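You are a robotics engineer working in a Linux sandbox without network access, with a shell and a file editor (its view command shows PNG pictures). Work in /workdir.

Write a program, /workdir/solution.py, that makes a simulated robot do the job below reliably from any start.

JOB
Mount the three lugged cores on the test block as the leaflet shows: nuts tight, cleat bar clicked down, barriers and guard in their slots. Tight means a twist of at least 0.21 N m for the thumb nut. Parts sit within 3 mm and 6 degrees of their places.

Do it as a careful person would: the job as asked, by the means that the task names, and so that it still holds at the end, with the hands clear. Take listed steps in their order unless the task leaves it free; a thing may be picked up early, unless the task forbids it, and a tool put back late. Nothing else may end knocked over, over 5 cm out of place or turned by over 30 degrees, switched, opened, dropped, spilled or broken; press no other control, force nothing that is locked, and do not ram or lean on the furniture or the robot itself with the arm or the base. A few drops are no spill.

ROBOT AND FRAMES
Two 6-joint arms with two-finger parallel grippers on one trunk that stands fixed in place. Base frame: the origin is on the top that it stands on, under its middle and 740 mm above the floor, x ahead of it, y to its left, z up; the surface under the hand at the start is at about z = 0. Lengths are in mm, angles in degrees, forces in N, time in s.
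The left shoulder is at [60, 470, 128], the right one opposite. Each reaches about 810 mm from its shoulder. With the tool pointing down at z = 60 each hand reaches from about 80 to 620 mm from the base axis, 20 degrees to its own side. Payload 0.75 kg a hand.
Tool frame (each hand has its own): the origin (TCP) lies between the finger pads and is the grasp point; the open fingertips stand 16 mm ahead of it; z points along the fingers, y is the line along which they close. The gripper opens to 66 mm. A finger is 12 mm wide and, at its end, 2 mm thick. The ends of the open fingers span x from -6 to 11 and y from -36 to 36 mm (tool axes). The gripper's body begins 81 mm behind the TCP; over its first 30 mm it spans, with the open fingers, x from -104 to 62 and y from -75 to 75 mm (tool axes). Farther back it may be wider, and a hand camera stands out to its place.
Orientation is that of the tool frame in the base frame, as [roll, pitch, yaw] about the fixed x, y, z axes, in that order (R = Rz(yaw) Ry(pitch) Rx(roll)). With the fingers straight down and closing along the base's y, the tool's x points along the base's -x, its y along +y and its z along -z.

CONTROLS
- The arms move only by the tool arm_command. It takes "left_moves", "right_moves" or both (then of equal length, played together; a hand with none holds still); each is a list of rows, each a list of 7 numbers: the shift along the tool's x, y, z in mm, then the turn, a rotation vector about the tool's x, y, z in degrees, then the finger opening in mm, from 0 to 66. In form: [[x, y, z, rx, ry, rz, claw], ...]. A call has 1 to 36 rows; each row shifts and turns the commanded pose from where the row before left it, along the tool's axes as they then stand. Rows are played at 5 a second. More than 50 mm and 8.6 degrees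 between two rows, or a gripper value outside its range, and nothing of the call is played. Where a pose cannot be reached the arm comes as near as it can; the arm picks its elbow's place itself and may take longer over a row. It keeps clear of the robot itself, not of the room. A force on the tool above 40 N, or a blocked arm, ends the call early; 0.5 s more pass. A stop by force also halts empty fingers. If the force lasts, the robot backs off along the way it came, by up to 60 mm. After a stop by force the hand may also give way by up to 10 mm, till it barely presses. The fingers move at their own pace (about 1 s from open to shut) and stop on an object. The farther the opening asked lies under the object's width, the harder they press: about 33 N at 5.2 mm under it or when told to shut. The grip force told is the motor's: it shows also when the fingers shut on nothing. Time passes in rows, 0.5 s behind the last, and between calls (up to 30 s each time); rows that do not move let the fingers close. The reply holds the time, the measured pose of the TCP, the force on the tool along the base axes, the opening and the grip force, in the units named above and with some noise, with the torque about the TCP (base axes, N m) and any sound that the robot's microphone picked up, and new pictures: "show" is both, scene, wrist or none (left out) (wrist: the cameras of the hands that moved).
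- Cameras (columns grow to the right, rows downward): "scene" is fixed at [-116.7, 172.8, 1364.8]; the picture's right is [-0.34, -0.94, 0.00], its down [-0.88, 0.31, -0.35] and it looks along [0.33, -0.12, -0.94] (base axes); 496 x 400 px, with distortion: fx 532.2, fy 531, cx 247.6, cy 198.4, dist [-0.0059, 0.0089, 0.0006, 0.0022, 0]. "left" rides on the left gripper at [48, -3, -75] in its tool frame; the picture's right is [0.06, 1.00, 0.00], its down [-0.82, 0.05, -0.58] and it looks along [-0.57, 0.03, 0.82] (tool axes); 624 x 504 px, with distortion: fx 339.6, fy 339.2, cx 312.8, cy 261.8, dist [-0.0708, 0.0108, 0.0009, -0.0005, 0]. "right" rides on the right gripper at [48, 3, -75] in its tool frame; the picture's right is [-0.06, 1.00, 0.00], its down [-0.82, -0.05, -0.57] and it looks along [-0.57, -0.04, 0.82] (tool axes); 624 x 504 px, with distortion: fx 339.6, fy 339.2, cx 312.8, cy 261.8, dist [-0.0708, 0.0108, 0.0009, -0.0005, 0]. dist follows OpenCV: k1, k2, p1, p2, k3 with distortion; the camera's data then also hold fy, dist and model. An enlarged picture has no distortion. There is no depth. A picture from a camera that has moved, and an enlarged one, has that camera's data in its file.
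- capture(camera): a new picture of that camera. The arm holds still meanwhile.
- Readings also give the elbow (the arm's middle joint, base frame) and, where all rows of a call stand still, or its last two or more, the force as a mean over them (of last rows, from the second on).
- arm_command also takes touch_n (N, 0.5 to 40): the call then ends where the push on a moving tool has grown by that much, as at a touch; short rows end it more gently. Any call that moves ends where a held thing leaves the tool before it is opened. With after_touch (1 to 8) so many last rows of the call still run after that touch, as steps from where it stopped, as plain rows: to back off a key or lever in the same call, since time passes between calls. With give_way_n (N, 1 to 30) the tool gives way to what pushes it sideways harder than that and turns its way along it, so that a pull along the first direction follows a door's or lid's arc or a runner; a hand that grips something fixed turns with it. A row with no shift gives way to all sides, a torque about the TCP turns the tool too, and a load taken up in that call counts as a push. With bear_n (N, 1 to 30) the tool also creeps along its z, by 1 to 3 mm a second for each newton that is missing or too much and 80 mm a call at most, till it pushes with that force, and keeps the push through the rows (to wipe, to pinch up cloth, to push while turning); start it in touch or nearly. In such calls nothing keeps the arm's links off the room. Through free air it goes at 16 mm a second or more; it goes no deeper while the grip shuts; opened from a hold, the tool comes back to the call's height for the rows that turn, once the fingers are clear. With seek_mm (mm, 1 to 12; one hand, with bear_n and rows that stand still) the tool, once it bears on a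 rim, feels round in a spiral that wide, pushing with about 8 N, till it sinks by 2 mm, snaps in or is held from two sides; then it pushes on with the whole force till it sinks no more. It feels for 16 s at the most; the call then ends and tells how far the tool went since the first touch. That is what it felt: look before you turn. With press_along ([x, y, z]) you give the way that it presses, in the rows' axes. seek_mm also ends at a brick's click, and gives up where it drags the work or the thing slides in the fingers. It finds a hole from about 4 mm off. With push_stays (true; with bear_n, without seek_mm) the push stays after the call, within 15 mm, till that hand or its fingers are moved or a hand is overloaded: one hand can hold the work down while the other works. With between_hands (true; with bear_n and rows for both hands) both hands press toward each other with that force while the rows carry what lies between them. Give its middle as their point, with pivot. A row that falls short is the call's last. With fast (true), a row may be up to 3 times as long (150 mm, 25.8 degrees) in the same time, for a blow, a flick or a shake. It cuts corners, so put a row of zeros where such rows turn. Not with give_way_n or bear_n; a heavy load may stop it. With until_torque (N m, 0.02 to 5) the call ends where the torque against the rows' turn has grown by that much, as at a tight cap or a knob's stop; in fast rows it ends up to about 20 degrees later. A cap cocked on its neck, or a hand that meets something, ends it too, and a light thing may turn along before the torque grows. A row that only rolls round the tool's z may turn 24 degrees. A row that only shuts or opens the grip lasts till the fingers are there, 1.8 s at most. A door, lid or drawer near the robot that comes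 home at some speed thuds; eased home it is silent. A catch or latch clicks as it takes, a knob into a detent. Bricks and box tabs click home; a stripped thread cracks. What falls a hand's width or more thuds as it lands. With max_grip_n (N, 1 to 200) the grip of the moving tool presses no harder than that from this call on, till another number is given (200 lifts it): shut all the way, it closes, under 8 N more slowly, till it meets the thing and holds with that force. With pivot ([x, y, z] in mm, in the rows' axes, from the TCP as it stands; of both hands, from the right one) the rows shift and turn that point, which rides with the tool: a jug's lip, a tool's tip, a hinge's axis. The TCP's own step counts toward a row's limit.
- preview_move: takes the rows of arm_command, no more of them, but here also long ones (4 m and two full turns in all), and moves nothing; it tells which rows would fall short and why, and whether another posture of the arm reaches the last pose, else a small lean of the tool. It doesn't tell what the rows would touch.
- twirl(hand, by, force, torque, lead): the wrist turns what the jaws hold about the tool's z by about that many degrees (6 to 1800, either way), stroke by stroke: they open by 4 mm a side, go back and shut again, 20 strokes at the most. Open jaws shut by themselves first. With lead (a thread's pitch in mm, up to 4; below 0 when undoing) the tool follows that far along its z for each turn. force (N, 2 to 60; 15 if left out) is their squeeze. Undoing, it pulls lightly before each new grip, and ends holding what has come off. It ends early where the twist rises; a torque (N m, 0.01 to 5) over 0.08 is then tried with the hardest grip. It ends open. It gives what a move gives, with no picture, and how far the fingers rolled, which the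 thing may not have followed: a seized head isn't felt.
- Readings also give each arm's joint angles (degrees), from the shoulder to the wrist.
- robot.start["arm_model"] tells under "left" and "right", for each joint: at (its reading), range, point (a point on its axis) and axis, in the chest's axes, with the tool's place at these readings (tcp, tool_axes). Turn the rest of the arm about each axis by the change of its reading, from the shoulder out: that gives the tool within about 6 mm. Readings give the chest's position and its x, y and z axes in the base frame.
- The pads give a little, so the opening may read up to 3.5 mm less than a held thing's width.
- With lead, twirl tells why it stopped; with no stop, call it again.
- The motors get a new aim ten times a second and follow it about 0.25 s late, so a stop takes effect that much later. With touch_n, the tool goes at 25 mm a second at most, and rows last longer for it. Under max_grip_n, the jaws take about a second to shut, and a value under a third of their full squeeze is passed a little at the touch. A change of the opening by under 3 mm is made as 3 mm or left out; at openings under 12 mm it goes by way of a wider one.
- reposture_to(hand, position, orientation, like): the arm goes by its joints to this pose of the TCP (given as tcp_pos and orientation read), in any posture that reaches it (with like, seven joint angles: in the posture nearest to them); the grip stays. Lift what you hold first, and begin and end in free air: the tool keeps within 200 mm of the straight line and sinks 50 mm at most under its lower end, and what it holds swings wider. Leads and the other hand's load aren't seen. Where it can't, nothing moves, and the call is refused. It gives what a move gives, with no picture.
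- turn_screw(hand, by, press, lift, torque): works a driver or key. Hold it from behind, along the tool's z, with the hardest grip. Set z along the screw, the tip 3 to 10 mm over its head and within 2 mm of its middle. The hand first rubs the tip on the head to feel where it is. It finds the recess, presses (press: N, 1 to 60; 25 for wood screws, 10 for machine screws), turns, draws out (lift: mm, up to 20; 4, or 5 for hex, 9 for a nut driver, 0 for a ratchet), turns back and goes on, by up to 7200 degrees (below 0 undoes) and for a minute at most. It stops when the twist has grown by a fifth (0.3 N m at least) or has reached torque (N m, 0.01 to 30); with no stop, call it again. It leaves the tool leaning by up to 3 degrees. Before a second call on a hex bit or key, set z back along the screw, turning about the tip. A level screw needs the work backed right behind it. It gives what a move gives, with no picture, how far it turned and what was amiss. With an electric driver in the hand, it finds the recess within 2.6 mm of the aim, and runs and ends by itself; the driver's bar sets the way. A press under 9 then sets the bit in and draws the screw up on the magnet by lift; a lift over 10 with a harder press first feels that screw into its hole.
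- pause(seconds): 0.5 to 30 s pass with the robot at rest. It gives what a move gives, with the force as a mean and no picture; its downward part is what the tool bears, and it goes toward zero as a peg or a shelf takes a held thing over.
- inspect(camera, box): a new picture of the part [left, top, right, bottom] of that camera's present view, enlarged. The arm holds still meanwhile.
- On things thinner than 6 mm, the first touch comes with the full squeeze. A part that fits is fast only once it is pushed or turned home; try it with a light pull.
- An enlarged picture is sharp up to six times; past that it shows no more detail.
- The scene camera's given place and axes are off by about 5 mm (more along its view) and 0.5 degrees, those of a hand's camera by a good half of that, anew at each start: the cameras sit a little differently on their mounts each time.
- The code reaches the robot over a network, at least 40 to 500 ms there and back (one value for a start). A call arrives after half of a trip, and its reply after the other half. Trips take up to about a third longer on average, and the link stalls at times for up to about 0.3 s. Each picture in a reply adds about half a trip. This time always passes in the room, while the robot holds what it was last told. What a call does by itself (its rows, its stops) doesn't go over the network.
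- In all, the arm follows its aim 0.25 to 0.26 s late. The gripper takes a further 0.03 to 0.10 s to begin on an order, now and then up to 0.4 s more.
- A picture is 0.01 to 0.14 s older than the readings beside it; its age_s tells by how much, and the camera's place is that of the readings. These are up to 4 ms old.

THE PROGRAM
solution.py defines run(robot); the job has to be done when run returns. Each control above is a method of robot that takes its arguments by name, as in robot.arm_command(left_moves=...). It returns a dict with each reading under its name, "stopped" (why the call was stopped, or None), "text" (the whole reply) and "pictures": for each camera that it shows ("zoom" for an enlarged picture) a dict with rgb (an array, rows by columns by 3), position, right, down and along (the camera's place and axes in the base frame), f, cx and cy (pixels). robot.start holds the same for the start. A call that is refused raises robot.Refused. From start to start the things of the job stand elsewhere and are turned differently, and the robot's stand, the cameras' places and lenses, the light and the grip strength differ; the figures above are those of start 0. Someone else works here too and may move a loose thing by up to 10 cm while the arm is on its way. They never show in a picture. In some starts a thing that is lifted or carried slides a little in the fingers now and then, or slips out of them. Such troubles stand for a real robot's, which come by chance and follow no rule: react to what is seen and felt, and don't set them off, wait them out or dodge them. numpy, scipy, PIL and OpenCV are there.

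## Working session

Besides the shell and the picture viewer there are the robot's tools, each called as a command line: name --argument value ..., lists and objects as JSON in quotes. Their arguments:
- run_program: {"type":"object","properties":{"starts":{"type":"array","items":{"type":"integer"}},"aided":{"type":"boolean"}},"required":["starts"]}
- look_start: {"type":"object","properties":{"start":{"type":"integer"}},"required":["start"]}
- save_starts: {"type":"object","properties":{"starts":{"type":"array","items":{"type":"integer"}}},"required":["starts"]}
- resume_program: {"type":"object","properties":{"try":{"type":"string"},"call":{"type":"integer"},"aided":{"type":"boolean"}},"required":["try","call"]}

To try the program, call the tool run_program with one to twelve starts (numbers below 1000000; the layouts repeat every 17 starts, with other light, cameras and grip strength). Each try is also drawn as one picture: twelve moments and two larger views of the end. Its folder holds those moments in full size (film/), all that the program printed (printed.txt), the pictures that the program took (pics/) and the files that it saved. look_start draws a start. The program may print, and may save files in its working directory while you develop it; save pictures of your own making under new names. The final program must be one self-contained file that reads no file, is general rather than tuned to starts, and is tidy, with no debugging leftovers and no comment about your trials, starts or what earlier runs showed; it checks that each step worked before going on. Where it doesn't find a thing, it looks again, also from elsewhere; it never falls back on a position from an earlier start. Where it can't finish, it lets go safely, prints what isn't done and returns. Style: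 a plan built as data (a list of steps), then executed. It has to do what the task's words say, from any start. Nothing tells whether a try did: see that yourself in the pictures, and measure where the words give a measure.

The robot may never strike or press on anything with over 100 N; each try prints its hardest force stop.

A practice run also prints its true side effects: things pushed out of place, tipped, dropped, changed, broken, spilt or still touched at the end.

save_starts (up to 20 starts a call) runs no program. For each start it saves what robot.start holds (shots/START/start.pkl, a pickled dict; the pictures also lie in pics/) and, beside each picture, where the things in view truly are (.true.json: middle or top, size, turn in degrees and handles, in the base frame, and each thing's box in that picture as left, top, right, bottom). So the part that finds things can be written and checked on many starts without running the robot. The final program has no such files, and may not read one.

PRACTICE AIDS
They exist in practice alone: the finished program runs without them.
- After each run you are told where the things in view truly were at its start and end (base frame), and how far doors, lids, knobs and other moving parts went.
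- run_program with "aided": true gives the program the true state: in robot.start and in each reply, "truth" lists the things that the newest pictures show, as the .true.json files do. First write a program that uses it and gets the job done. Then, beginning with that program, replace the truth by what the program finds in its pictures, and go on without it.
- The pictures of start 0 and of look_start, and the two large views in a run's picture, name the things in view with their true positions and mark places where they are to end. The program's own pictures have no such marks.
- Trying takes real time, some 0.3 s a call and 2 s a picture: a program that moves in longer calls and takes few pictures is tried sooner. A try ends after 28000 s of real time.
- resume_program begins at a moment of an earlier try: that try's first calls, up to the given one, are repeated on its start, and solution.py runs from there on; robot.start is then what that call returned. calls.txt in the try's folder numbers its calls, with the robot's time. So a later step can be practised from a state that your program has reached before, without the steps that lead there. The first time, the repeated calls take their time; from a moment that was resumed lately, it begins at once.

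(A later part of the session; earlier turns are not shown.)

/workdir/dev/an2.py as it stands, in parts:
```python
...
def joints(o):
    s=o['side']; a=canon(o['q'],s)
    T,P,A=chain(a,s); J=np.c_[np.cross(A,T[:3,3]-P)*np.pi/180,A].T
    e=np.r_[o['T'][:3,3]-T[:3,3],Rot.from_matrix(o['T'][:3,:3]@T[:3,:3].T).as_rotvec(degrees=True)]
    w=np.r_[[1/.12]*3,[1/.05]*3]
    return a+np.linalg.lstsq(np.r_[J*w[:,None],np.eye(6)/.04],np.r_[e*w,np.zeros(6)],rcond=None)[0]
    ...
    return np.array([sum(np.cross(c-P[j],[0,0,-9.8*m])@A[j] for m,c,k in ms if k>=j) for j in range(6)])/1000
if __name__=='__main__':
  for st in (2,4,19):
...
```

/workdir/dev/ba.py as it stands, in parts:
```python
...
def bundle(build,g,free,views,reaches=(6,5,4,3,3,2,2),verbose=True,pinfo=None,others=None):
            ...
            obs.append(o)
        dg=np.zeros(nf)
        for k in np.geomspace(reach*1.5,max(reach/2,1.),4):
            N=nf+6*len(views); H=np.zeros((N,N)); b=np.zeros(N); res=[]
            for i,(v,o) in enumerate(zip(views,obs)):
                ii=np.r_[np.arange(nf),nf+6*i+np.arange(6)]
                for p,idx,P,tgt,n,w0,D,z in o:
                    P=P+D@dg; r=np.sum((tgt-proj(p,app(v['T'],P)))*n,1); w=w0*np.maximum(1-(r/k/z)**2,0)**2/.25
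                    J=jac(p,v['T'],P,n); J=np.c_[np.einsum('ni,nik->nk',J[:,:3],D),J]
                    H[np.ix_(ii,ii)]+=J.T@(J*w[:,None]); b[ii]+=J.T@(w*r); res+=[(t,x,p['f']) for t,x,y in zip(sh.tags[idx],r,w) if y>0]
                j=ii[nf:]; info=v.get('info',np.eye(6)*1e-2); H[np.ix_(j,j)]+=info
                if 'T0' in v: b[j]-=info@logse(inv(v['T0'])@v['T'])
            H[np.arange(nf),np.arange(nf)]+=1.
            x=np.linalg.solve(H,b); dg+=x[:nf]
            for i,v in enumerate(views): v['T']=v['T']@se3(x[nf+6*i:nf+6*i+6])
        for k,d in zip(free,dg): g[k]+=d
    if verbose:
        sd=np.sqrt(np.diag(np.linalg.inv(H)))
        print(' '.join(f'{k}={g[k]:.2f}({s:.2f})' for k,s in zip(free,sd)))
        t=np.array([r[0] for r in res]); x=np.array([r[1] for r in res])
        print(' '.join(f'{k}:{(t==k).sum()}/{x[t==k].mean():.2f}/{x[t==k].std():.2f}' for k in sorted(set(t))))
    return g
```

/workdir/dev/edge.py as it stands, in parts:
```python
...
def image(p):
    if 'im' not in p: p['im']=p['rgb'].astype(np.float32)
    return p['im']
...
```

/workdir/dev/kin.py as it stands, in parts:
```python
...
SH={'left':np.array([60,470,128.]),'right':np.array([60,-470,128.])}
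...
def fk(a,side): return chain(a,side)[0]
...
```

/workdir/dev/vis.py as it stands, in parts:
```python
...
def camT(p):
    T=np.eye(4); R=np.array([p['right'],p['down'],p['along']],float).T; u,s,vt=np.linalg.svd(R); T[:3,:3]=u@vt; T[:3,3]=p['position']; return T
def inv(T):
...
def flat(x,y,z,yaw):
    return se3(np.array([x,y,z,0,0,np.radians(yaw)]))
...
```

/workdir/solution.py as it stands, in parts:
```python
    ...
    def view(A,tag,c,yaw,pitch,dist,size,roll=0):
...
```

View /workdir/v/a.png

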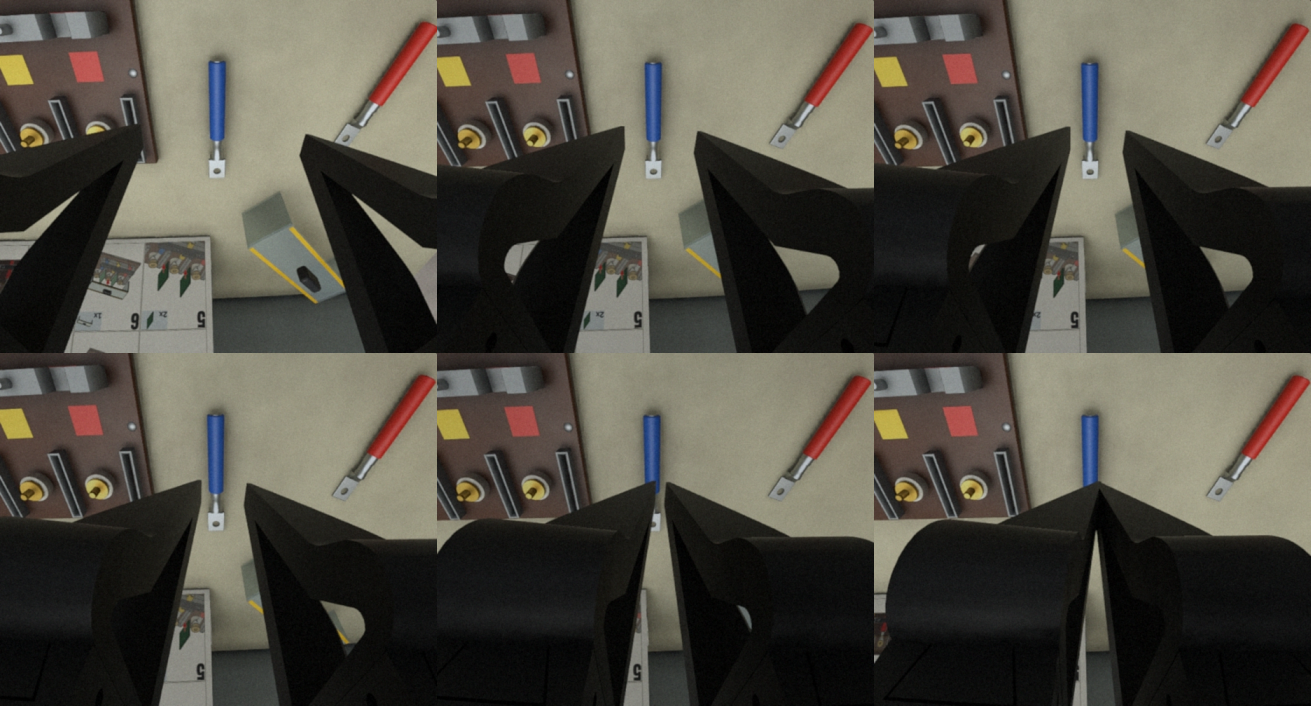

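```bash
cd /workdir/dev; python3 -c "
from vis import *
C,F=pickle.load(open('parts.pkl','rb'))
Z=F[1::2]
def pick(t,ks): z=[f for f in Z if f['tag']==t]; return [z[k] for k in ks]
sel=pick('core',(0,2,3))+pick('nut',(0,2))+pick('guard',(0,1))+pick('holder',(0,3))+pick('bar',(0,1,4))
ims=[cv2.resize(f['pic']['rgb'][:,:,::-1],(420,340),interpolation=cv2.INTER_AREA) for f in sel]
cv2.imwrite('../v/b.png',np.vstack([np.hstack(ims[i:i+4]) for i in (0,4,8)]))
"
```

```text
(no output)
```

View /workdir/v/b.png

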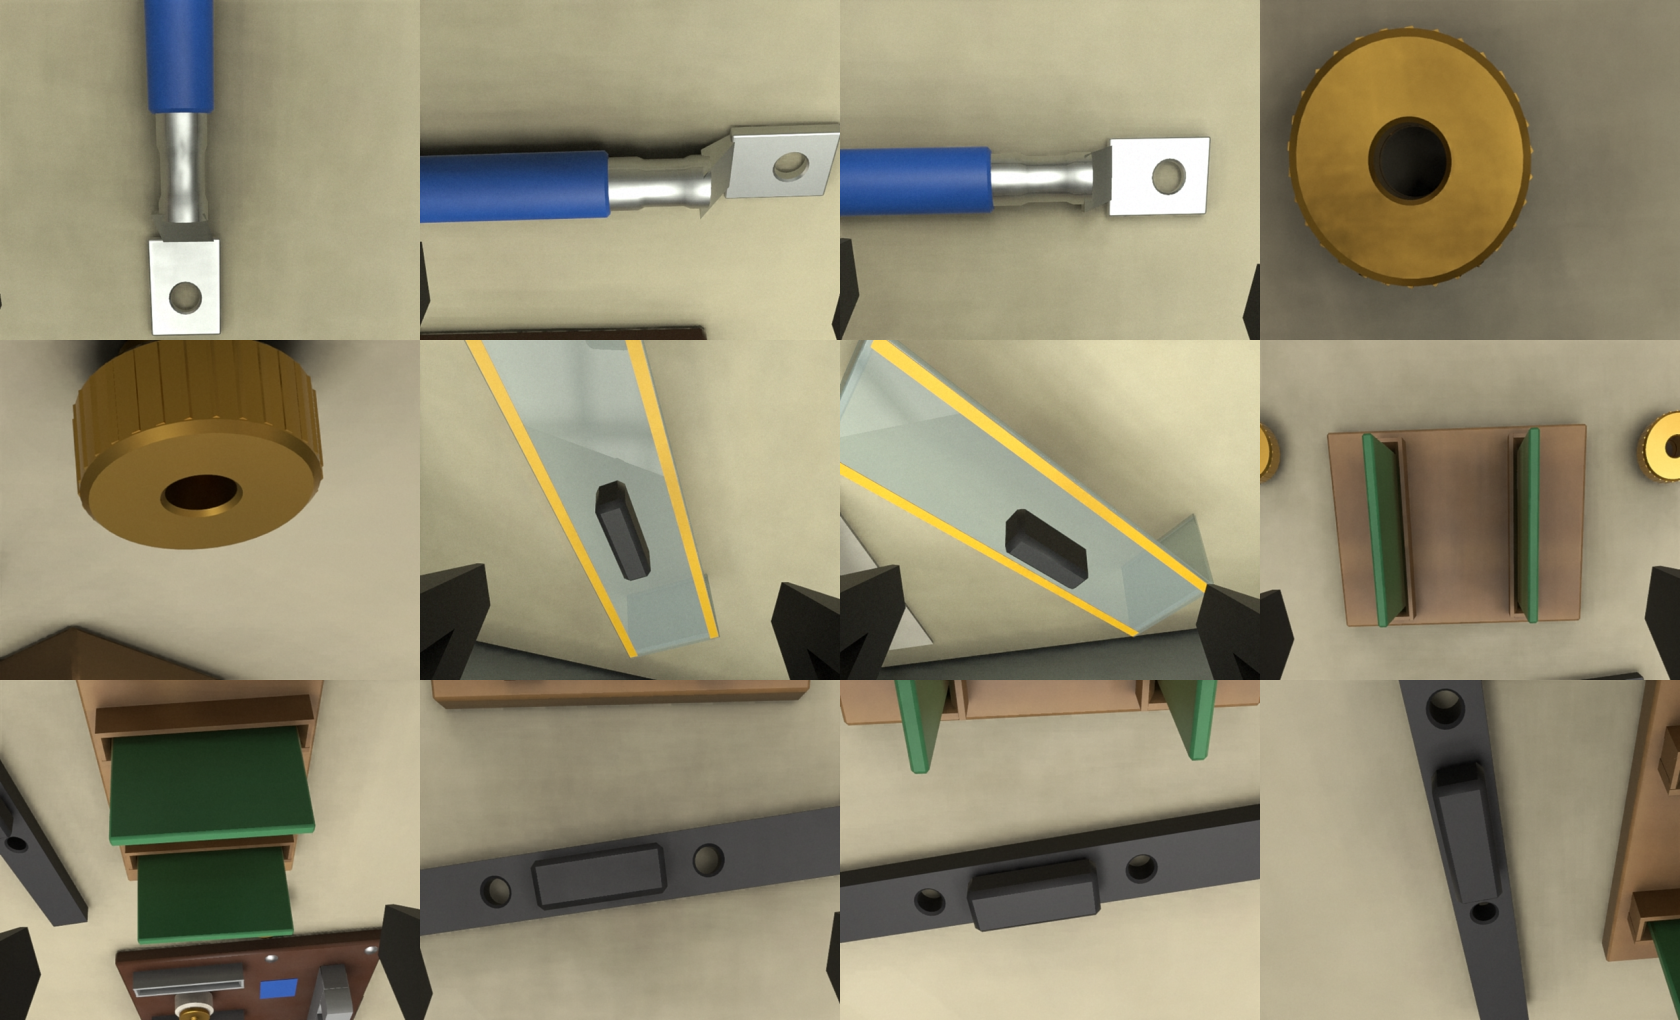

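```bash
mkdir -p /workdir/src; cd /workdir/src; cat > a_geometry.py <<'EOF'
"""Mounts three lugged cores on the test block, as the leaflet shows.

The block is found from above and then serves as the target on which both arms and their cameras
are calibrated. Parts are found by colour and located by fitting edge models to the pictures.
PLAN lists the leaflet's steps; each is fetched, fitted and checked before the next one begins.
Lengths are in mm, angles in degrees, and poses are 4 x 4 matrices.
"""
import itertools
from dataclasses import dataclass, field

import cv2
import numpy as np
from scipy.optimize import least_squares
from scipy.spatial.transform import Rotation

# ------------------------------------------------------------------------------------- geometry

X, Y, Z = np.eye(3)
NONE = np.zeros(3)


def unit(v):
    v = np.asarray(v, float)
    return v / np.maximum(np.linalg.norm(v, axis=-1, keepdims=True), 1e-9)


def shift(x=0.0, y=0.0, z=0.0):
    pose = np.eye(4)
    pose[:3, 3] = x, y, z
    return pose


def turn(axis, degrees):
    """Rotation about the x, y or z axis (0, 1, 2)."""
    i, j = (axis + 1) % 3, (axis + 2) % 3
    c, s = np.cos(np.radians(degrees)), np.sin(np.radians(degrees))
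    pose = np.eye(4)
    pose[i, i], pose[i, j], pose[j, i], pose[j, j] = c, -s, s, c
    return pose


def level(x, y, z, yaw):
    return shift(x, y, z) @ turn(2, yaw)


def inverse(pose):
    out = np.eye(4)
    out[:3, :3] = pose[:3, :3].T
    out[:3, 3] = -pose[:3, :3].T @ pose[:3, 3]
    return out


def apply(pose, points):
    return np.asarray(points, float) @ pose[:3, :3].T + pose[:3, 3]


def to_pose(twist):
    """Pose from a shift and a rotation vector."""
    pose = shift(*twist[:3])
    pose[:3, :3] = cv2.Rodrigues(np.radians(np.asarray(twist[3:], float)))[0]
    return pose


def to_twist(pose):
    return np.r_[pose[:3, 3], Rotation.from_matrix(pose[:3, :3]).as_rotvec(degrees=True)]


def between(a, b):
    """Shift and turn from pose a to pose b, along a's axes."""
    return to_twist(inverse(a) @ b)


def gap(a, b):
    """Distance and angle between two poses."""
    twist = between(a, b)
    return np.linalg.norm(twist[:3]), np.linalg.norm(twist[3:])


def yaw_of(pose):
    return np.degrees(np.arctan2(pose[1, 0] - pose[0, 1], pose[0, 0] + pose[1, 1]))


def tilt_of(pose):
    return np.degrees(np.arccos(np.clip(pose[2, 2], -1, 1)))


def wrap(degrees, period=360.0):
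    return (degrees + period / 2) % period - period / 2


def sureness(mm, degrees):
    """Information matrix of a pose that is known to within so many mm and degrees."""
    return np.diag(1 / np.r_[np.broadcast_to(mm, 3), np.broadcast_to(degrees, 3)] ** 2)


# ----------------------------------------------------------------------------------- kinematics

UPPER_ARM = np.array([59.55, 0.0, 300.0])
FOREARM = 300.0
HAND_LENGTH = 199.8
JOINT_RANGE = np.array([[-170, -100, 22, -120, 8, -170], [170, 66, 165, 120, 123, 170]], float)


def arm_frames(shoulder, joints):
    """Frames at the shoulder (two), elbow, wrist (two) and TCP; joint i turns frame i."""
    waist = shift(*shoulder) @ turn(2, joints[0])
    upper = waist @ turn(1, joints[1])
    elbow = upper @ shift(*UPPER_ARM) @ turn(1, joints[2])
    roll = elbow @ shift(z=FOREARM) @ turn(2, joints[3])
    wrist = roll @ turn(1, joints[4])
    return waist, upper, elbow, roll, wrist, wrist @ turn(2, joints[5]) @ shift(z=HAND_LENGTH)


def arm_jacobian(frames, point):
    """Shift of a point of the tool, and the tool's turn, for one degree of each joint."""
    axes = np.array([frame[:3, k] for frame, k in zip(frames, (2, 1, 1, 2, 1, 2))])
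    levers = point - np.array([frame[:3, 3] for frame in frames])
    return np.c_[np.cross(axes, levers) * np.pi / 180, axes].T


def arm_joints(shoulder, pose):
    """Joint angles, elbow up, that bring the TCP to the pose; None if it is too far away."""
    wrist = pose[:3, 3] - HAND_LENGTH * pose[:3, 2] - shoulder
    upper, bend = np.linalg.norm(UPPER_ARM), np.arctan2(UPPER_ARM[0], UPPER_ARM[2])
    cosine = (wrist @ wrist - upper ** 2 - FOREARM ** 2) / (2 * upper * FOREARM)
    if abs(cosine) > 1:
        return None
    elbow = np.arccos(cosine)
    lean = (np.arctan2(np.hypot(*wrist[:2]), wrist[2])
            - np.arctan2(FOREARM * np.sin(elbow), upper + FOREARM * cosine))
    arm = np.degrees([np.arctan2(wrist[1], wrist[0]), lean - bend, elbow + bend])
    rest = (turn(2, arm[0]) @ turn(1, arm[1] + arm[2])).T @ pose
    return np.r_[arm, np.degrees([np.arctan2(rest[1, 2], rest[0, 2]),
                                  np.arccos(np.clip(rest[2, 2], -1, 1)),
                                  np.arctan2(rest[2, 1], -rest[2, 0])])]


EOF
cat > b_vision.py <<'EOF'
# ------------------------------------------------------------------------------------- pictures

class Picture:
    """A picture with its lens and the camera's pose in the base frame."""

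    def __init__(self, data):
        self.image = np.asarray(data["rgb"], np.float32)
        self.height, self.width = self.image.shape[:2]
        self.focal = np.array([data["f"], data.get("fy", data["f"])], float)
        self.centre = np.array([data["cx"], data["cy"]], float)
        self.distortion = np.asarray(data.get("dist", np.zeros(5)), float)
        left, _, right = np.linalg.svd(np.array([data["right"], data["down"], data["along"]]).T)
        self.pose = shift(*data["position"])
        self.pose[:3, :3] = left @ right
        self.hidden = np.zeros((self.height, self.width), np.uint8)

    def project(self, points):
        """Pixels of points given in the camera's frame."""
        depth = np.maximum(points[..., 2], 1.0)
        x, y = np.clip(points[..., 0] / depth, -1.6, 1.6), np.clip(points[..., 1] / depth, -1.6, 1.6)
        k1, k2, p1, p2, k3 = self.distortion
        r2 = x * x + y * y
        scale = 1 + r2 * (k1 + r2 * (k2 + r2 * k3))
        bent = np.stack([x * scale + 2 * p1 * x * y + p2 * (r2 + 2 * x * x),
                         y * scale + p1 * (r2 + 2 * y * y) + 2 * p2 * x * y], -1)
        return bent * self.focal + self.centre

    def pixels(self, points):
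        """Pixels of points given in the base frame."""
        return self.project(apply(inverse(self.pose), points))

    def shows(self, pixels, margin=3):
        u, v = np.round(pixels[..., 0]).astype(int), np.round(pixels[..., 1]).astype(int)
        inside = (u >= margin) & (u < self.width - margin) & (v >= margin) & (v < self.height - margin)
        return inside & (self.hidden[v.clip(0, self.height - 1), u.clip(0, self.width - 1)] == 0)

    def colours(self, pixels):
        grid = pixels.astype(np.float32)
        return cv2.remap(self.image, grid[..., 0], grid[..., 1], cv2.INTER_LINEAR,
                         borderMode=cv2.BORDER_REPLICATE)

    def hide(self, points):
        """Marks the outline of a convex body (points in the camera's frame) as hiding the view."""
        points = points[points[:, 2] > 5]
        if len(points) > 2:
            hull = cv2.convexHull(np.round(self.project(points)).astype(np.int32))
            cv2.fillConvexPoly(self.hidden, hull, 1)


# ---------------------------------------------------------------------------------- edge models

BRIGHT, DARK, EITHER = np.ones(3), -np.ones(3), NONE


class Shape:
    """Points along the visible edges of a rigid thing, and boxes that fill it, in its own frame.

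    Each point has a tangent, an outward direction, the colour step expected from outside to
    inside, and the normals of the two faces that meet there. An outline point counts where just
    one of these faces is seen, any other point where both are. A point with a radius stands for
    the outline of a tube round it.
    """

    def __init__(self):
        self.table = np.zeros((0, 20))
        self.boxes = np.zeros((0, 2, 3))

    def add(self, points, tangent, out, step, faces, outline=False, radius=0.0):
        columns = [np.broadcast_to(v, points.shape) for v in (points, tangent, out, unit(step), *faces)]
        extra = np.broadcast_to([float(outline), radius], (len(points), 2))
        self.table = np.vstack([self.table, np.hstack(columns + [extra])])

    def line(self, a, b, count, out, step, faces=(Z, Z), outline=False, radius=0.0):
        a, b = np.array(a, float), np.array(b, float)
        points = a + (b - a) * np.linspace(0, 1, count + 2)[1:-1, None]
        self.add(points, unit(b - a), out, step, faces, outline, radius)

    def rectangle(self, centre, half, counts, step, outline=False):
        for along, across in ((0, 1), (1, 0)):
            for sign in (-1, 1):
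                out, reach = sign * np.eye(3)[across], half[along] * np.eye(3)[along]
                middle = np.array(centre) + half[across] * out
                self.line(middle - reach, middle + reach, counts[along], out, step,
                          (Z, out if outline else Z), outline)

    def ring(self, centre, radius, count, step, axis=Z, outline=False, rim=False):
        """A circle on a face; as an outline or a rim it is the edge of a cylinder's end."""
        first = unit(np.cross(axis, (0.3, 0.5, 0.8)))
        angles = np.linspace(0, 2 * np.pi, count, endpoint=False)[:, None]
        radial = np.cos(angles) * first + np.sin(angles) * np.cross(axis, first)
        out = radial + axis if outline else radial
        self.add(np.array(centre) + radius * radial, np.cross(axis, radial), out, step,
                 (axis, radial if outline or rim else axis), outline)

    def tube(self, a, b, radius, count, step):
        self.line(a, b, count, NONE, step, (NONE, NONE), radius=radius)
        self.line(b, a, count, NONE, step, (NONE, NONE), radius=radius)

    def slab(self, low, high, counts, step, chamfer=0.0):
        """The outline of a box with chamfered edges, with so many points along x, y and z."""
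        middle, half, axes = np.add(low, high) / 2, np.subtract(high, low) / 2, np.eye(3)
        for along, first, second in itertools.permutations(range(3)):
            for a, b in itertools.product((-1, 1), repeat=2):
                face, other = a * axes[first], b * axes[second]
                centre = middle + half[first] * face + (half[second] - chamfer) * other
                reach = (half[along] - chamfer) * axes[along]
                self.line(centre - reach, centre + reach, counts[along], face + other, step,
                          (face, unit(face + other)), True)
        self.fill(np.add(low, chamfer), np.subtract(high, chamfer))

    def fill(self, low, high):
        self.boxes = np.concatenate([self.boxes, [[low, high]]])

    def edges(self, eye):
        """Edge points, their outward directions and which of them face an eye."""
        points, tangent, out, _, first, second = np.split(self.table[:, :18], 6, axis=1)
        outline, radius = self.table[:, 18] > 0, self.table[:, 19:]
        ray = points - eye
        across = ray - tangent * np.sum(ray * tangent, 1, keepdims=True)
        sine = np.minimum(radius / np.linalg.norm(across, axis=1, keepdims=True), 0.9)
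        side = unit(np.cross(tangent, ray)) * np.sqrt(1 - sine ** 2) - unit(across) * sine
        a, b = -np.sum(unit(ray) * first, 1), -np.sum(unit(ray) * second, 1)
        facing = np.where(outline, a * b < 0, np.minimum(a, b) > 0.12) | (radius[:, 0] > 0)
        return points + radius * side, np.where(radius > 0, side, out), facing

    def covers(self, eye, points, grow):
        """Which points lie behind this thing, as seen from an eye."""
        ray = eye - points
        length = np.linalg.norm(ray, axis=1)
        ray = unit(ray) + 1e-9
        a = (self.boxes[:, None, 0] - grow - points) / ray
        b = (self.boxes[:, None, 1] + grow - points) / ray
        enter, leave = np.minimum(a, b).max(2), np.maximum(a, b).min(2)
        return ((leave > np.maximum(enter, 1.5)) & (enter < length)).any(0)


@dataclass
class Fit:
    """A pose fitted to pictures: how many edge points were in view, and how many were met."""
    pose: np.ndarray
    seen: int = 0
    met: int = 0
    information: np.ndarray = None

    @property
    def share(self):
        return self.met / max(self.seen, 1)


def edges_in_view(shape, pose, picture, others=()):
    """Rows, points, pixels and pixel normals of the shape's edge points that a picture shows."""
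    to_camera = inverse(picture.pose) @ pose
    eye = inverse(to_camera)[:3, 3]
    points, out, facing = shape.edges(eye)
    rows = np.flatnonzero(facing)
    seen = apply(to_camera, points[rows])
    rows = rows[(seen[:, 2] > 15) & picture.shows(picture.project(seen))]
    rows = rows[~shape.covers(eye, points[rows], -0.3)]
    for other, place in others:
        there = inverse(place)
        rows = rows[~other.covers(apply(there, picture.pose[:3, 3]), apply(there @ pose, points[rows]), 1.0)]
    points = points[rows]
    pixels, ahead, outside = (picture.project(apply(to_camera, points + 0.1 * d))
                              for d in (NONE, shape.table[rows, 3:6], out[rows]))
    normals = unit(ahead - pixels)[:, ::-1] * (1, -1)
    normals *= np.where(np.sum(normals * (outside - pixels), 1) < 0, -1, 1)[:, None]
    return rows, points, pixels, normals


def nearest_steps(picture, pixels, normals, steps, reach):
    """Offset along each normal to the likeliest colour step of the expected kind, and its strength."""
    offsets = np.arange(-reach - 1.5, reach + 1.6, 0.5)
    line = pixels[:, None] + offsets[:, None] * normals[:, None]
    aside = (normals[:, ::-1] * (1, -1))[:, None]
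    profile = sum(picture.colours(line + k * aside) for k in (-1, 0, 1)) / 3
    change, offsets = profile[:, :-4] - profile[:, 4:], offsets[2:-2]
    height = np.where(steps.any(1)[:, None], np.sum(change * steps[:, None], 2), np.linalg.norm(change, axis=2))
    strength = height / (np.linalg.norm(profile[:, :-4] + profile[:, 4:], axis=2) / 2 + 60)
    peak = np.zeros(height.shape, bool)
    peak[:, 1:-1] = (height[:, 1:-1] >= height[:, :-2]) & (height[:, 1:-1] > height[:, 2:])
    merit = np.sqrt(np.where(peak & (strength > 0.04), strength, 0)) * np.exp(-0.5 * (offsets / reach) ** 2)
    i, j = np.arange(len(pixels)), merit.argmax(1).clip(1, len(offsets) - 2)
    before, top, after = height[i, j - 1], height[i, j], height[i, j + 1]
    fine = np.clip(0.5 * (before - after) / np.minimum(before - 2 * top + after, -1e-6), -1, 1)
    return offsets[j] + 0.5 * fine, np.where(merit[i, j] > 0, strength[i, j], 0)


def edge_jacobian(picture, to_camera, points, normals):
    """Pixels along the normals for each mm and degree that the thing moves along its own axes."""
    seen = apply(to_camera, points)
    pixels = picture.project(seen)
    slope = np.stack([np.sum((picture.project(seen + 0.01 * axis) - pixels) * normals, 1) / 0.01
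                      for axis in to_camera[:3, :3].T], 1)
    return pixels, np.c_[slope, np.cross(points, slope) * np.pi / 180]


def fit_shape(shape, pictures, guess, prior, reaches=(8, 5, 3, 2), others=(), start=None):
    """Moves a shape from a guess, which is as sure as the prior, onto the edges in the pictures."""
    pose = guess if start is None else start
    for reach in reaches:
        matches = []
        for picture in pictures:
            rows, points, pixels, normals = edges_in_view(shape, pose, picture, others)
            if len(rows):
                offsets, strength = nearest_steps(picture, pixels, normals, shape.table[rows, 9:12], reach)
                matches.append((picture, points, pixels + offsets[:, None] * normals, normals, strength))
        if not matches:
            return Fit(pose)
        strength = np.concatenate([match[4] for match in matches])
        for limit in np.geomspace(1.5 * reach, max(reach / 2.5, 1.1), 3):
            errors, slopes = [], []
            for picture, points, targets, normals, _ in matches:
                pixels, slope = edge_jacobian(picture, inverse(picture.pose) @ pose, points, normals)
                errors.append(np.sum((targets - pixels) * normals, 1))
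                slopes.append(slope)
            errors, slopes = np.concatenate(errors), np.concatenate(slopes)
            weights = (np.minimum(strength / 0.12, 1) * np.maximum(1 - (errors / limit) ** 2, 0) ** 2
                       / max(0.8, limit / 2.5) ** 2)
            information = slopes.T @ (slopes * weights[:, None])
            pull = slopes.T @ (weights * errors) - prior @ between(guess, pose)
            pose = pose @ to_pose(np.linalg.solve(information + prior, pull))
    return Fit(pose, len(errors), int(np.sum((strength > 0) & (abs(errors) < 1.1))), information)


EOF
cd ../dev; cat > core.py <<'EOF'
import glob,pickle,json
for _f in ('a_geometry','b_vision'): exec(compile(open(f'/workdir/src/{_f}.py').read(),f'/workdir/src/{_f}.py','exec'))
np.set_printoptions(precision=2,suppress=True,linewidth=170)
exec(open('/workdir/dev/draw.py').read())
EOF
cat > draw.py <<'EOF'
def draw(pic,items,s=1,others=(),crop=None,gain=1):
    im=np.clip(pic.image[:,:,::-1]*gain,0,255); im[pic.hidden>0]+=(40,0,0)
    im=cv2.resize(np.clip(im,0,255).astype(np.uint8),None,fx=s,fy=s,interpolation=cv2.INTER_CUBIC if s>=1 else cv2.INTER_AREA)
    for shape,pose in items:
        rows,P,uv,n=edges_in_view(shape,pose,pic,others)
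        if not len(rows): continue
        off,q=nearest_steps(pic,uv,n,shape.table[rows,9:12],3)
        for u,o,k in zip(uv,off,q): cv2.circle(im,tuple(np.round(((u+.5)*s-.5)*16).astype(int)),18,(0,255,0) if k>0 and abs(o)<1.1*max(1,pic.focal[0]/600) else (255,0,255),-1,cv2.LINE_AA,4)
    return im
def sheet(ims,n,size,name='a'):
    ims=[cv2.resize(i,size,interpolation=cv2.INTER_AREA) for i in ims]
    while len(ims)%n: ims.append(ims[0]*0)
    cv2.imwrite(f'/workdir/v/{name}.png',np.vstack([np.hstack(ims[i:i+n]) for i in range(0,len(ims),n)]))
EOF
cat > cal2.py <<'EOF'
from an2 import *
B,out=pickle.load(open('cal2.pkl','rb')); O=[o for o in out if o['a']>.8*o['b']]
A=[joints(o) for o in O]; X0={o['side']:inv(o['T'])@o['cam'] for o in O}; d=np.array([1,1,1,.01745,.01745,.01745])
def un(x): return flat(x[0],x[1],0,x[2]),{s:(x[3+12*i:9+12*i],X0[s]@se3(d*x[9+12*i:15+12*i])) for i,s in enumerate(SH)}
def res(x,raw=False):
    Bb,c=un(x); r=np.array([vec(inv(fk(a+c[o['side']][0],o['side']))@Bb@inv(o['Tb'])@inv(c[o['side']][1])) for o,a in zip(O,A)])
    return r if raw else np.r_[(r/[.3,.3,.3,.1,.1,.1]).ravel(),x[3:]/np.tile([3,3,3,3,3,3,3,3,3,.3,.3,.3],2)]
x=least_squares(res,np.r_[329,50,-90,np.zeros(24)],loss='soft_l1').x; print(res(x,True).std(0),x[:3],x[3:].reshape(4,6),sep='\n')
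Bb,c=un(x); C,F=pickle.load(open('parts.pkl','rb'))
for f in F: f['cam']=fk(joints(f)+c[f['side']][0],f['side'])@c[f['side']][1]
pickle.dump(F,open('parts2.pkl','wb')); print({s:vec(c[s][1]) for s in c})
EOF
python3 cal2.py
cat > ba3.py <<'EOF'
from core import *
RED,YELLOW,BLUE,BRASS,GREEN=(2,-1,-1),(1,.8,-1.8),(-1,-.4,1.4),(1,.2,-1.3),(-1,.5,-.2)
def core(g):
    globals().update(g); s=Shape(); c=BLUE
    s.tube((0,y0,cz),(0,y1,cz),r,24,c); s.ring((0,y0,cz),re,24,c,-Y,True); s.ring((0,y1,cz),re,24,c,Y,True); s.ring((0,y1,cz),re,24,c,Y,rim=True)
    s.rectangle((0,(p0+p1)/2,pz),(pw,(p1-p0)/2),(6,8),EITHER); s.ring((0,hy,pz),hr,16,DARK); return s
def nut(g):
    globals().update(g); s=Shape()
    s.ring((0,0,z1),r1,40,BRASS,outline=True); s.ring((0,0,z0),r1,40,BRASS,-Z,True); s.tube((0,0,z0),(0,0,z1),r2,5,BRASS); s.ring((0,0,z3),r3,16,DARK); s.ring((0,0,z4),r4,24,BRIGHT); return s
def bar(g):
    globals().update(g); s=Shape()
    s.slab((-bx,-by,b0),(bx,by,bz),(40,4,0),DARK); s.rectangle((0,0,hz),(hx,hy),(10,3),BRIGHT)
    s.fill((-20,-6,5),(20,6,23))
    for k in (-1,1): s.ring((k*ox,0,bz),orr,16,DARK)
    for k in (-1,1): s.line((-bx,k*by,bz),(bx,k*by,bz),40,k*Y,BRIGHT,(Z,k*Y))
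    return s
def guard(g):
    globals().update(g); s=Shape()
    for k in (-1,1): s.rectangle((0,k*sy,sz),(sx,sw),(40,1),YELLOW)
    s.slab((-hx,-hy,h0),(hx,hy,hz),(10,3,3),DARK,hc); return s
def barrier(g):
    globals().update(g); s=Shape(); s.slab((-tx,-ty,16),(tx,ty,tz),(0,16,10),GREEN,tc); s.table=s.table[s.table[:,2]>18]; s.rectangle((0,0,tz),(fx,fy),(0,16),BRIGHT); return s
def bundle(build,g,fixed,pics,pose,reaches=(8,6,5,4,3,2,2),others=()):
    g=dict(g); free=[k for k in g if k not in fixed]; nf=len(free); cams=[p[0].pose.copy() for p in pics]; D6=[np.eye(4) for p in pics]
    for reach in reaches:
        sh=build(g); ds=[build({**g,k:g[k]+.01}) for k in free]; obs=[]
        for i,ps in enumerate(pics):
            for p in ps:
                T=pose@D6[i]; rows,P,uv,n=edges_in_view(sh,T,p,others)
                if len(rows)<3: continue
                z=max(1,p.focal[0]/450); off,q=nearest_steps(p,uv,n,sh.table[rows,9:12],int(reach*z)); eye=(inverse(T)@p.pose)[:3,3]
                obs.append((i,p,P,uv+off[:,None]*n,n,np.minimum(q/.12,1),np.stack([(d.edges(eye)[0][rows]-P)/.01 for d in ds],-1),z))
        dg=np.zeros(nf)
        for k in np.geomspace(reach*1.5,max(reach/2,1.),4):
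            N=nf+3+6*len(pics); H=np.zeros((N,N)); b=np.zeros(N); res=[]
            for i,p,P,tg,n,w0,D,z in obs:
                uv,J=edge_jacobian(p,inverse(p.pose)@pose@D6[i],P+D@dg,n); r=np.sum((tg-uv)*n,1); w=w0*np.maximum(1-(r/k/z)**2,0)**2/z**2*2
                J=np.c_[np.einsum('ni,nik->nk',J[:,:3],D),J[:,[0,1,5]],J]; ii=np.r_[np.arange(nf+3),nf+3+6*i+np.arange(6)]
                H[np.ix_(ii,ii)]+=J.T@(J*w[:,None]); b[ii]+=J.T@(w*r); res+=list(r[w>0]/z)
            for i in range(len(pics)):
                j=nf+3+6*i+np.arange(6); I=sureness(.3,.1); H[np.ix_(j,j)]+=I; b[j]-=I@to_twist(D6[i])
            H[np.arange(nf+3),np.arange(nf+3)]+=1; x=np.linalg.solve(H,b); dg+=x[:nf]; pose=pose@level(x[nf],x[nf+1],0,x[nf+2])
            for i in range(len(pics)): D6[i]=D6[i]@to_pose(x[nf+3+6*i:][:6])
        for k,d in zip(free,dg): g[k]+=d
    sd=np.sqrt(np.diag(np.linalg.inv(H))); print(build.__name__,to_twist(pose),'rms %.2f'%np.std(res),' '.join(f'{k}={g[k]:.2f}({s:.2f})' for k,s in zip(free,sd)))
    print('   view shifts',np.round([np.linalg.norm(d[:3,3]) for d in D6],1))
    return [(ps[-1],build(g),pose@d) for ps,d in zip(pics,D6)]
if __name__=='__main__':
    F=pickle.load(open('parts2.pkl','rb'))
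    def pics(t):
        out=[]
        for a,b in zip(F[::2],F[1::2]):
            if a['tag']==t:
                ps=[Picture(a['pic']),Picture(b['pic'])]
                for p in ps: p.pose=a['cam']
                ps[0].hidden[190:,:200]=1; ps[0].hidden[190:,420:]=1; out.append(ps)
        return out
    R=[]
    R+=[bundle(core,dict(y0=-75,y1=20,cz=9,r=9,re=8.7,p0=45,p1=75,pz=4,pw=11,hy=63,hr=5),['y0'],pics('core'),level(375,256,0,-90))[k] for k in (0,2)]
    R+=[bundle(nut,dict(z1=17,r1=14.2,z0=6,r2=14.3,z3=17.5,r3=4.3,z4=18,r4=13),[],pics('nut'),level(230,-318,0,0))[k] for k in (1,)]
    R+=[bundle(bar,dict(bx=105,by=11,b0=0,bz=10,hz=24,hx=21,hy=6.5,ox=37.5,orr=5.5),[],pics('bar'),level(444,-233,0,94))[k] for k in (1,)]
    R+=[bundle(guard,dict(sy=32,sz=78,sx=114.5,sw=3,hx=22,hy=8,h0=77,hz=94,hc=2),[],pics('guard'),level(588,395,0,-141))[k] for k in (1,)]
    R+=[bundle(barrier,dict(tx=2,ty=35,tz=60,tc=.8,fx=1.2,fy=34),[],pics('holder'),level(346,-190,12,-92))[k] for k in (2,)]
    sheet([draw(p,[(s,T)]) for p,s,T in R],3,(520,420))
EOF
python3 ba3.py
```

```text
[0.18 0.18 0.19 0.05 0.06 0.03]
[323.76  51.45 -90.2 ]
[[-1.21  0.3  -0.13  3.2  -0.12  1.9 ]
 [ 0.76  1.68 -1.64 -0.16 -0.06 -0.03]
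 [-0.57 -0.22  0.29  1.62  0.09  2.34]
 [ 1.33  1.57  3.77 -0.06  0.12  0.09]]
{'left': array([ 47.26,  -2.86, -77.43, -28.17, -26.66,  83.52]), 'right': array([ 44.35,   3.67, -73.42, -27.07, -28.47,  90.27])}
core [374.72 257.28   0.     0.     0.   -89.83] rms 0.31 y1=19.92(1.00) cz=8.79(0.27) r=8.83(0.02) re=8.07(0.13) p0=45.82(0.19) p1=74.37(0.23) pz=3.36(0.28) pw=10.59(0.03) hy=62.91(0.21) hr=5.04(0.03)
   view shifts [0.1 0.2 0.2 0.  0.1 0.4]
core [374.72 257.28   0.     0.     0.   -89.83] rms 0.31 y1=19.92(1.00) cz=8.79(0.27) r=8.83(0.02) re=8.07(0.13) p0=45.82(0.19) p1=74.37(0.23) pz=3.36(0.28) pw=10.59(0.03) hy=62.91(0.21) hr=5.04(0.03)
   view shifts [0.1 0.2 0.2 0.  0.1 0.4]
nut [ 228.28 -316.74    0.      0.      0.     12.08] rms 0.43 z1=16.84(0.27) r1=14.38(0.05) z0=6.35(0.28) r2=14.71(0.06) z3=17.54(0.26) r3=4.68(0.04) z4=17.84(0.26) r4=13.54(0.04)
   view shifts [0.3 0.1 0.2 0.2]
bar [ 442.16 -231.3     0.      0.      0.     94.31] rms 0.25 bx=104.50(0.20) by=10.97(0.02) b0=0.51(0.37) bz=11.09(0.34) hz=24.14(0.34) hx=20.04(0.06) hy=6.05(0.03) ox=37.48(0.07) orr=5.50(0.02)
   view shifts [0.2 0.1 0.2 0.2 0.1]
guard [ 588.09  395.41    0.     -0.     -0.   -140.8 ] rms 0.14 sy=31.00(0.08) sz=68.92(0.47) sx=111.89(0.34) sw=3.02(0.02) hx=24.90(0.17) hy=7.93(0.10) h0=68.70(0.52) hz=92.78(0.48) hc=3.08(0.32)
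   view shifts [0.1 0.1]
barrier [ 344.66 -188.65   12.     -0.     -0.    -92.49] rms 0.38 tx=1.85(0.07) ty=34.49(0.09) tz=58.85(0.30) tc=-0.43(0.17) fx=1.35(0.04) fy=35.26(1.00)
   view shifts [0.1 0.5 0.4 0.4 0.1]
```

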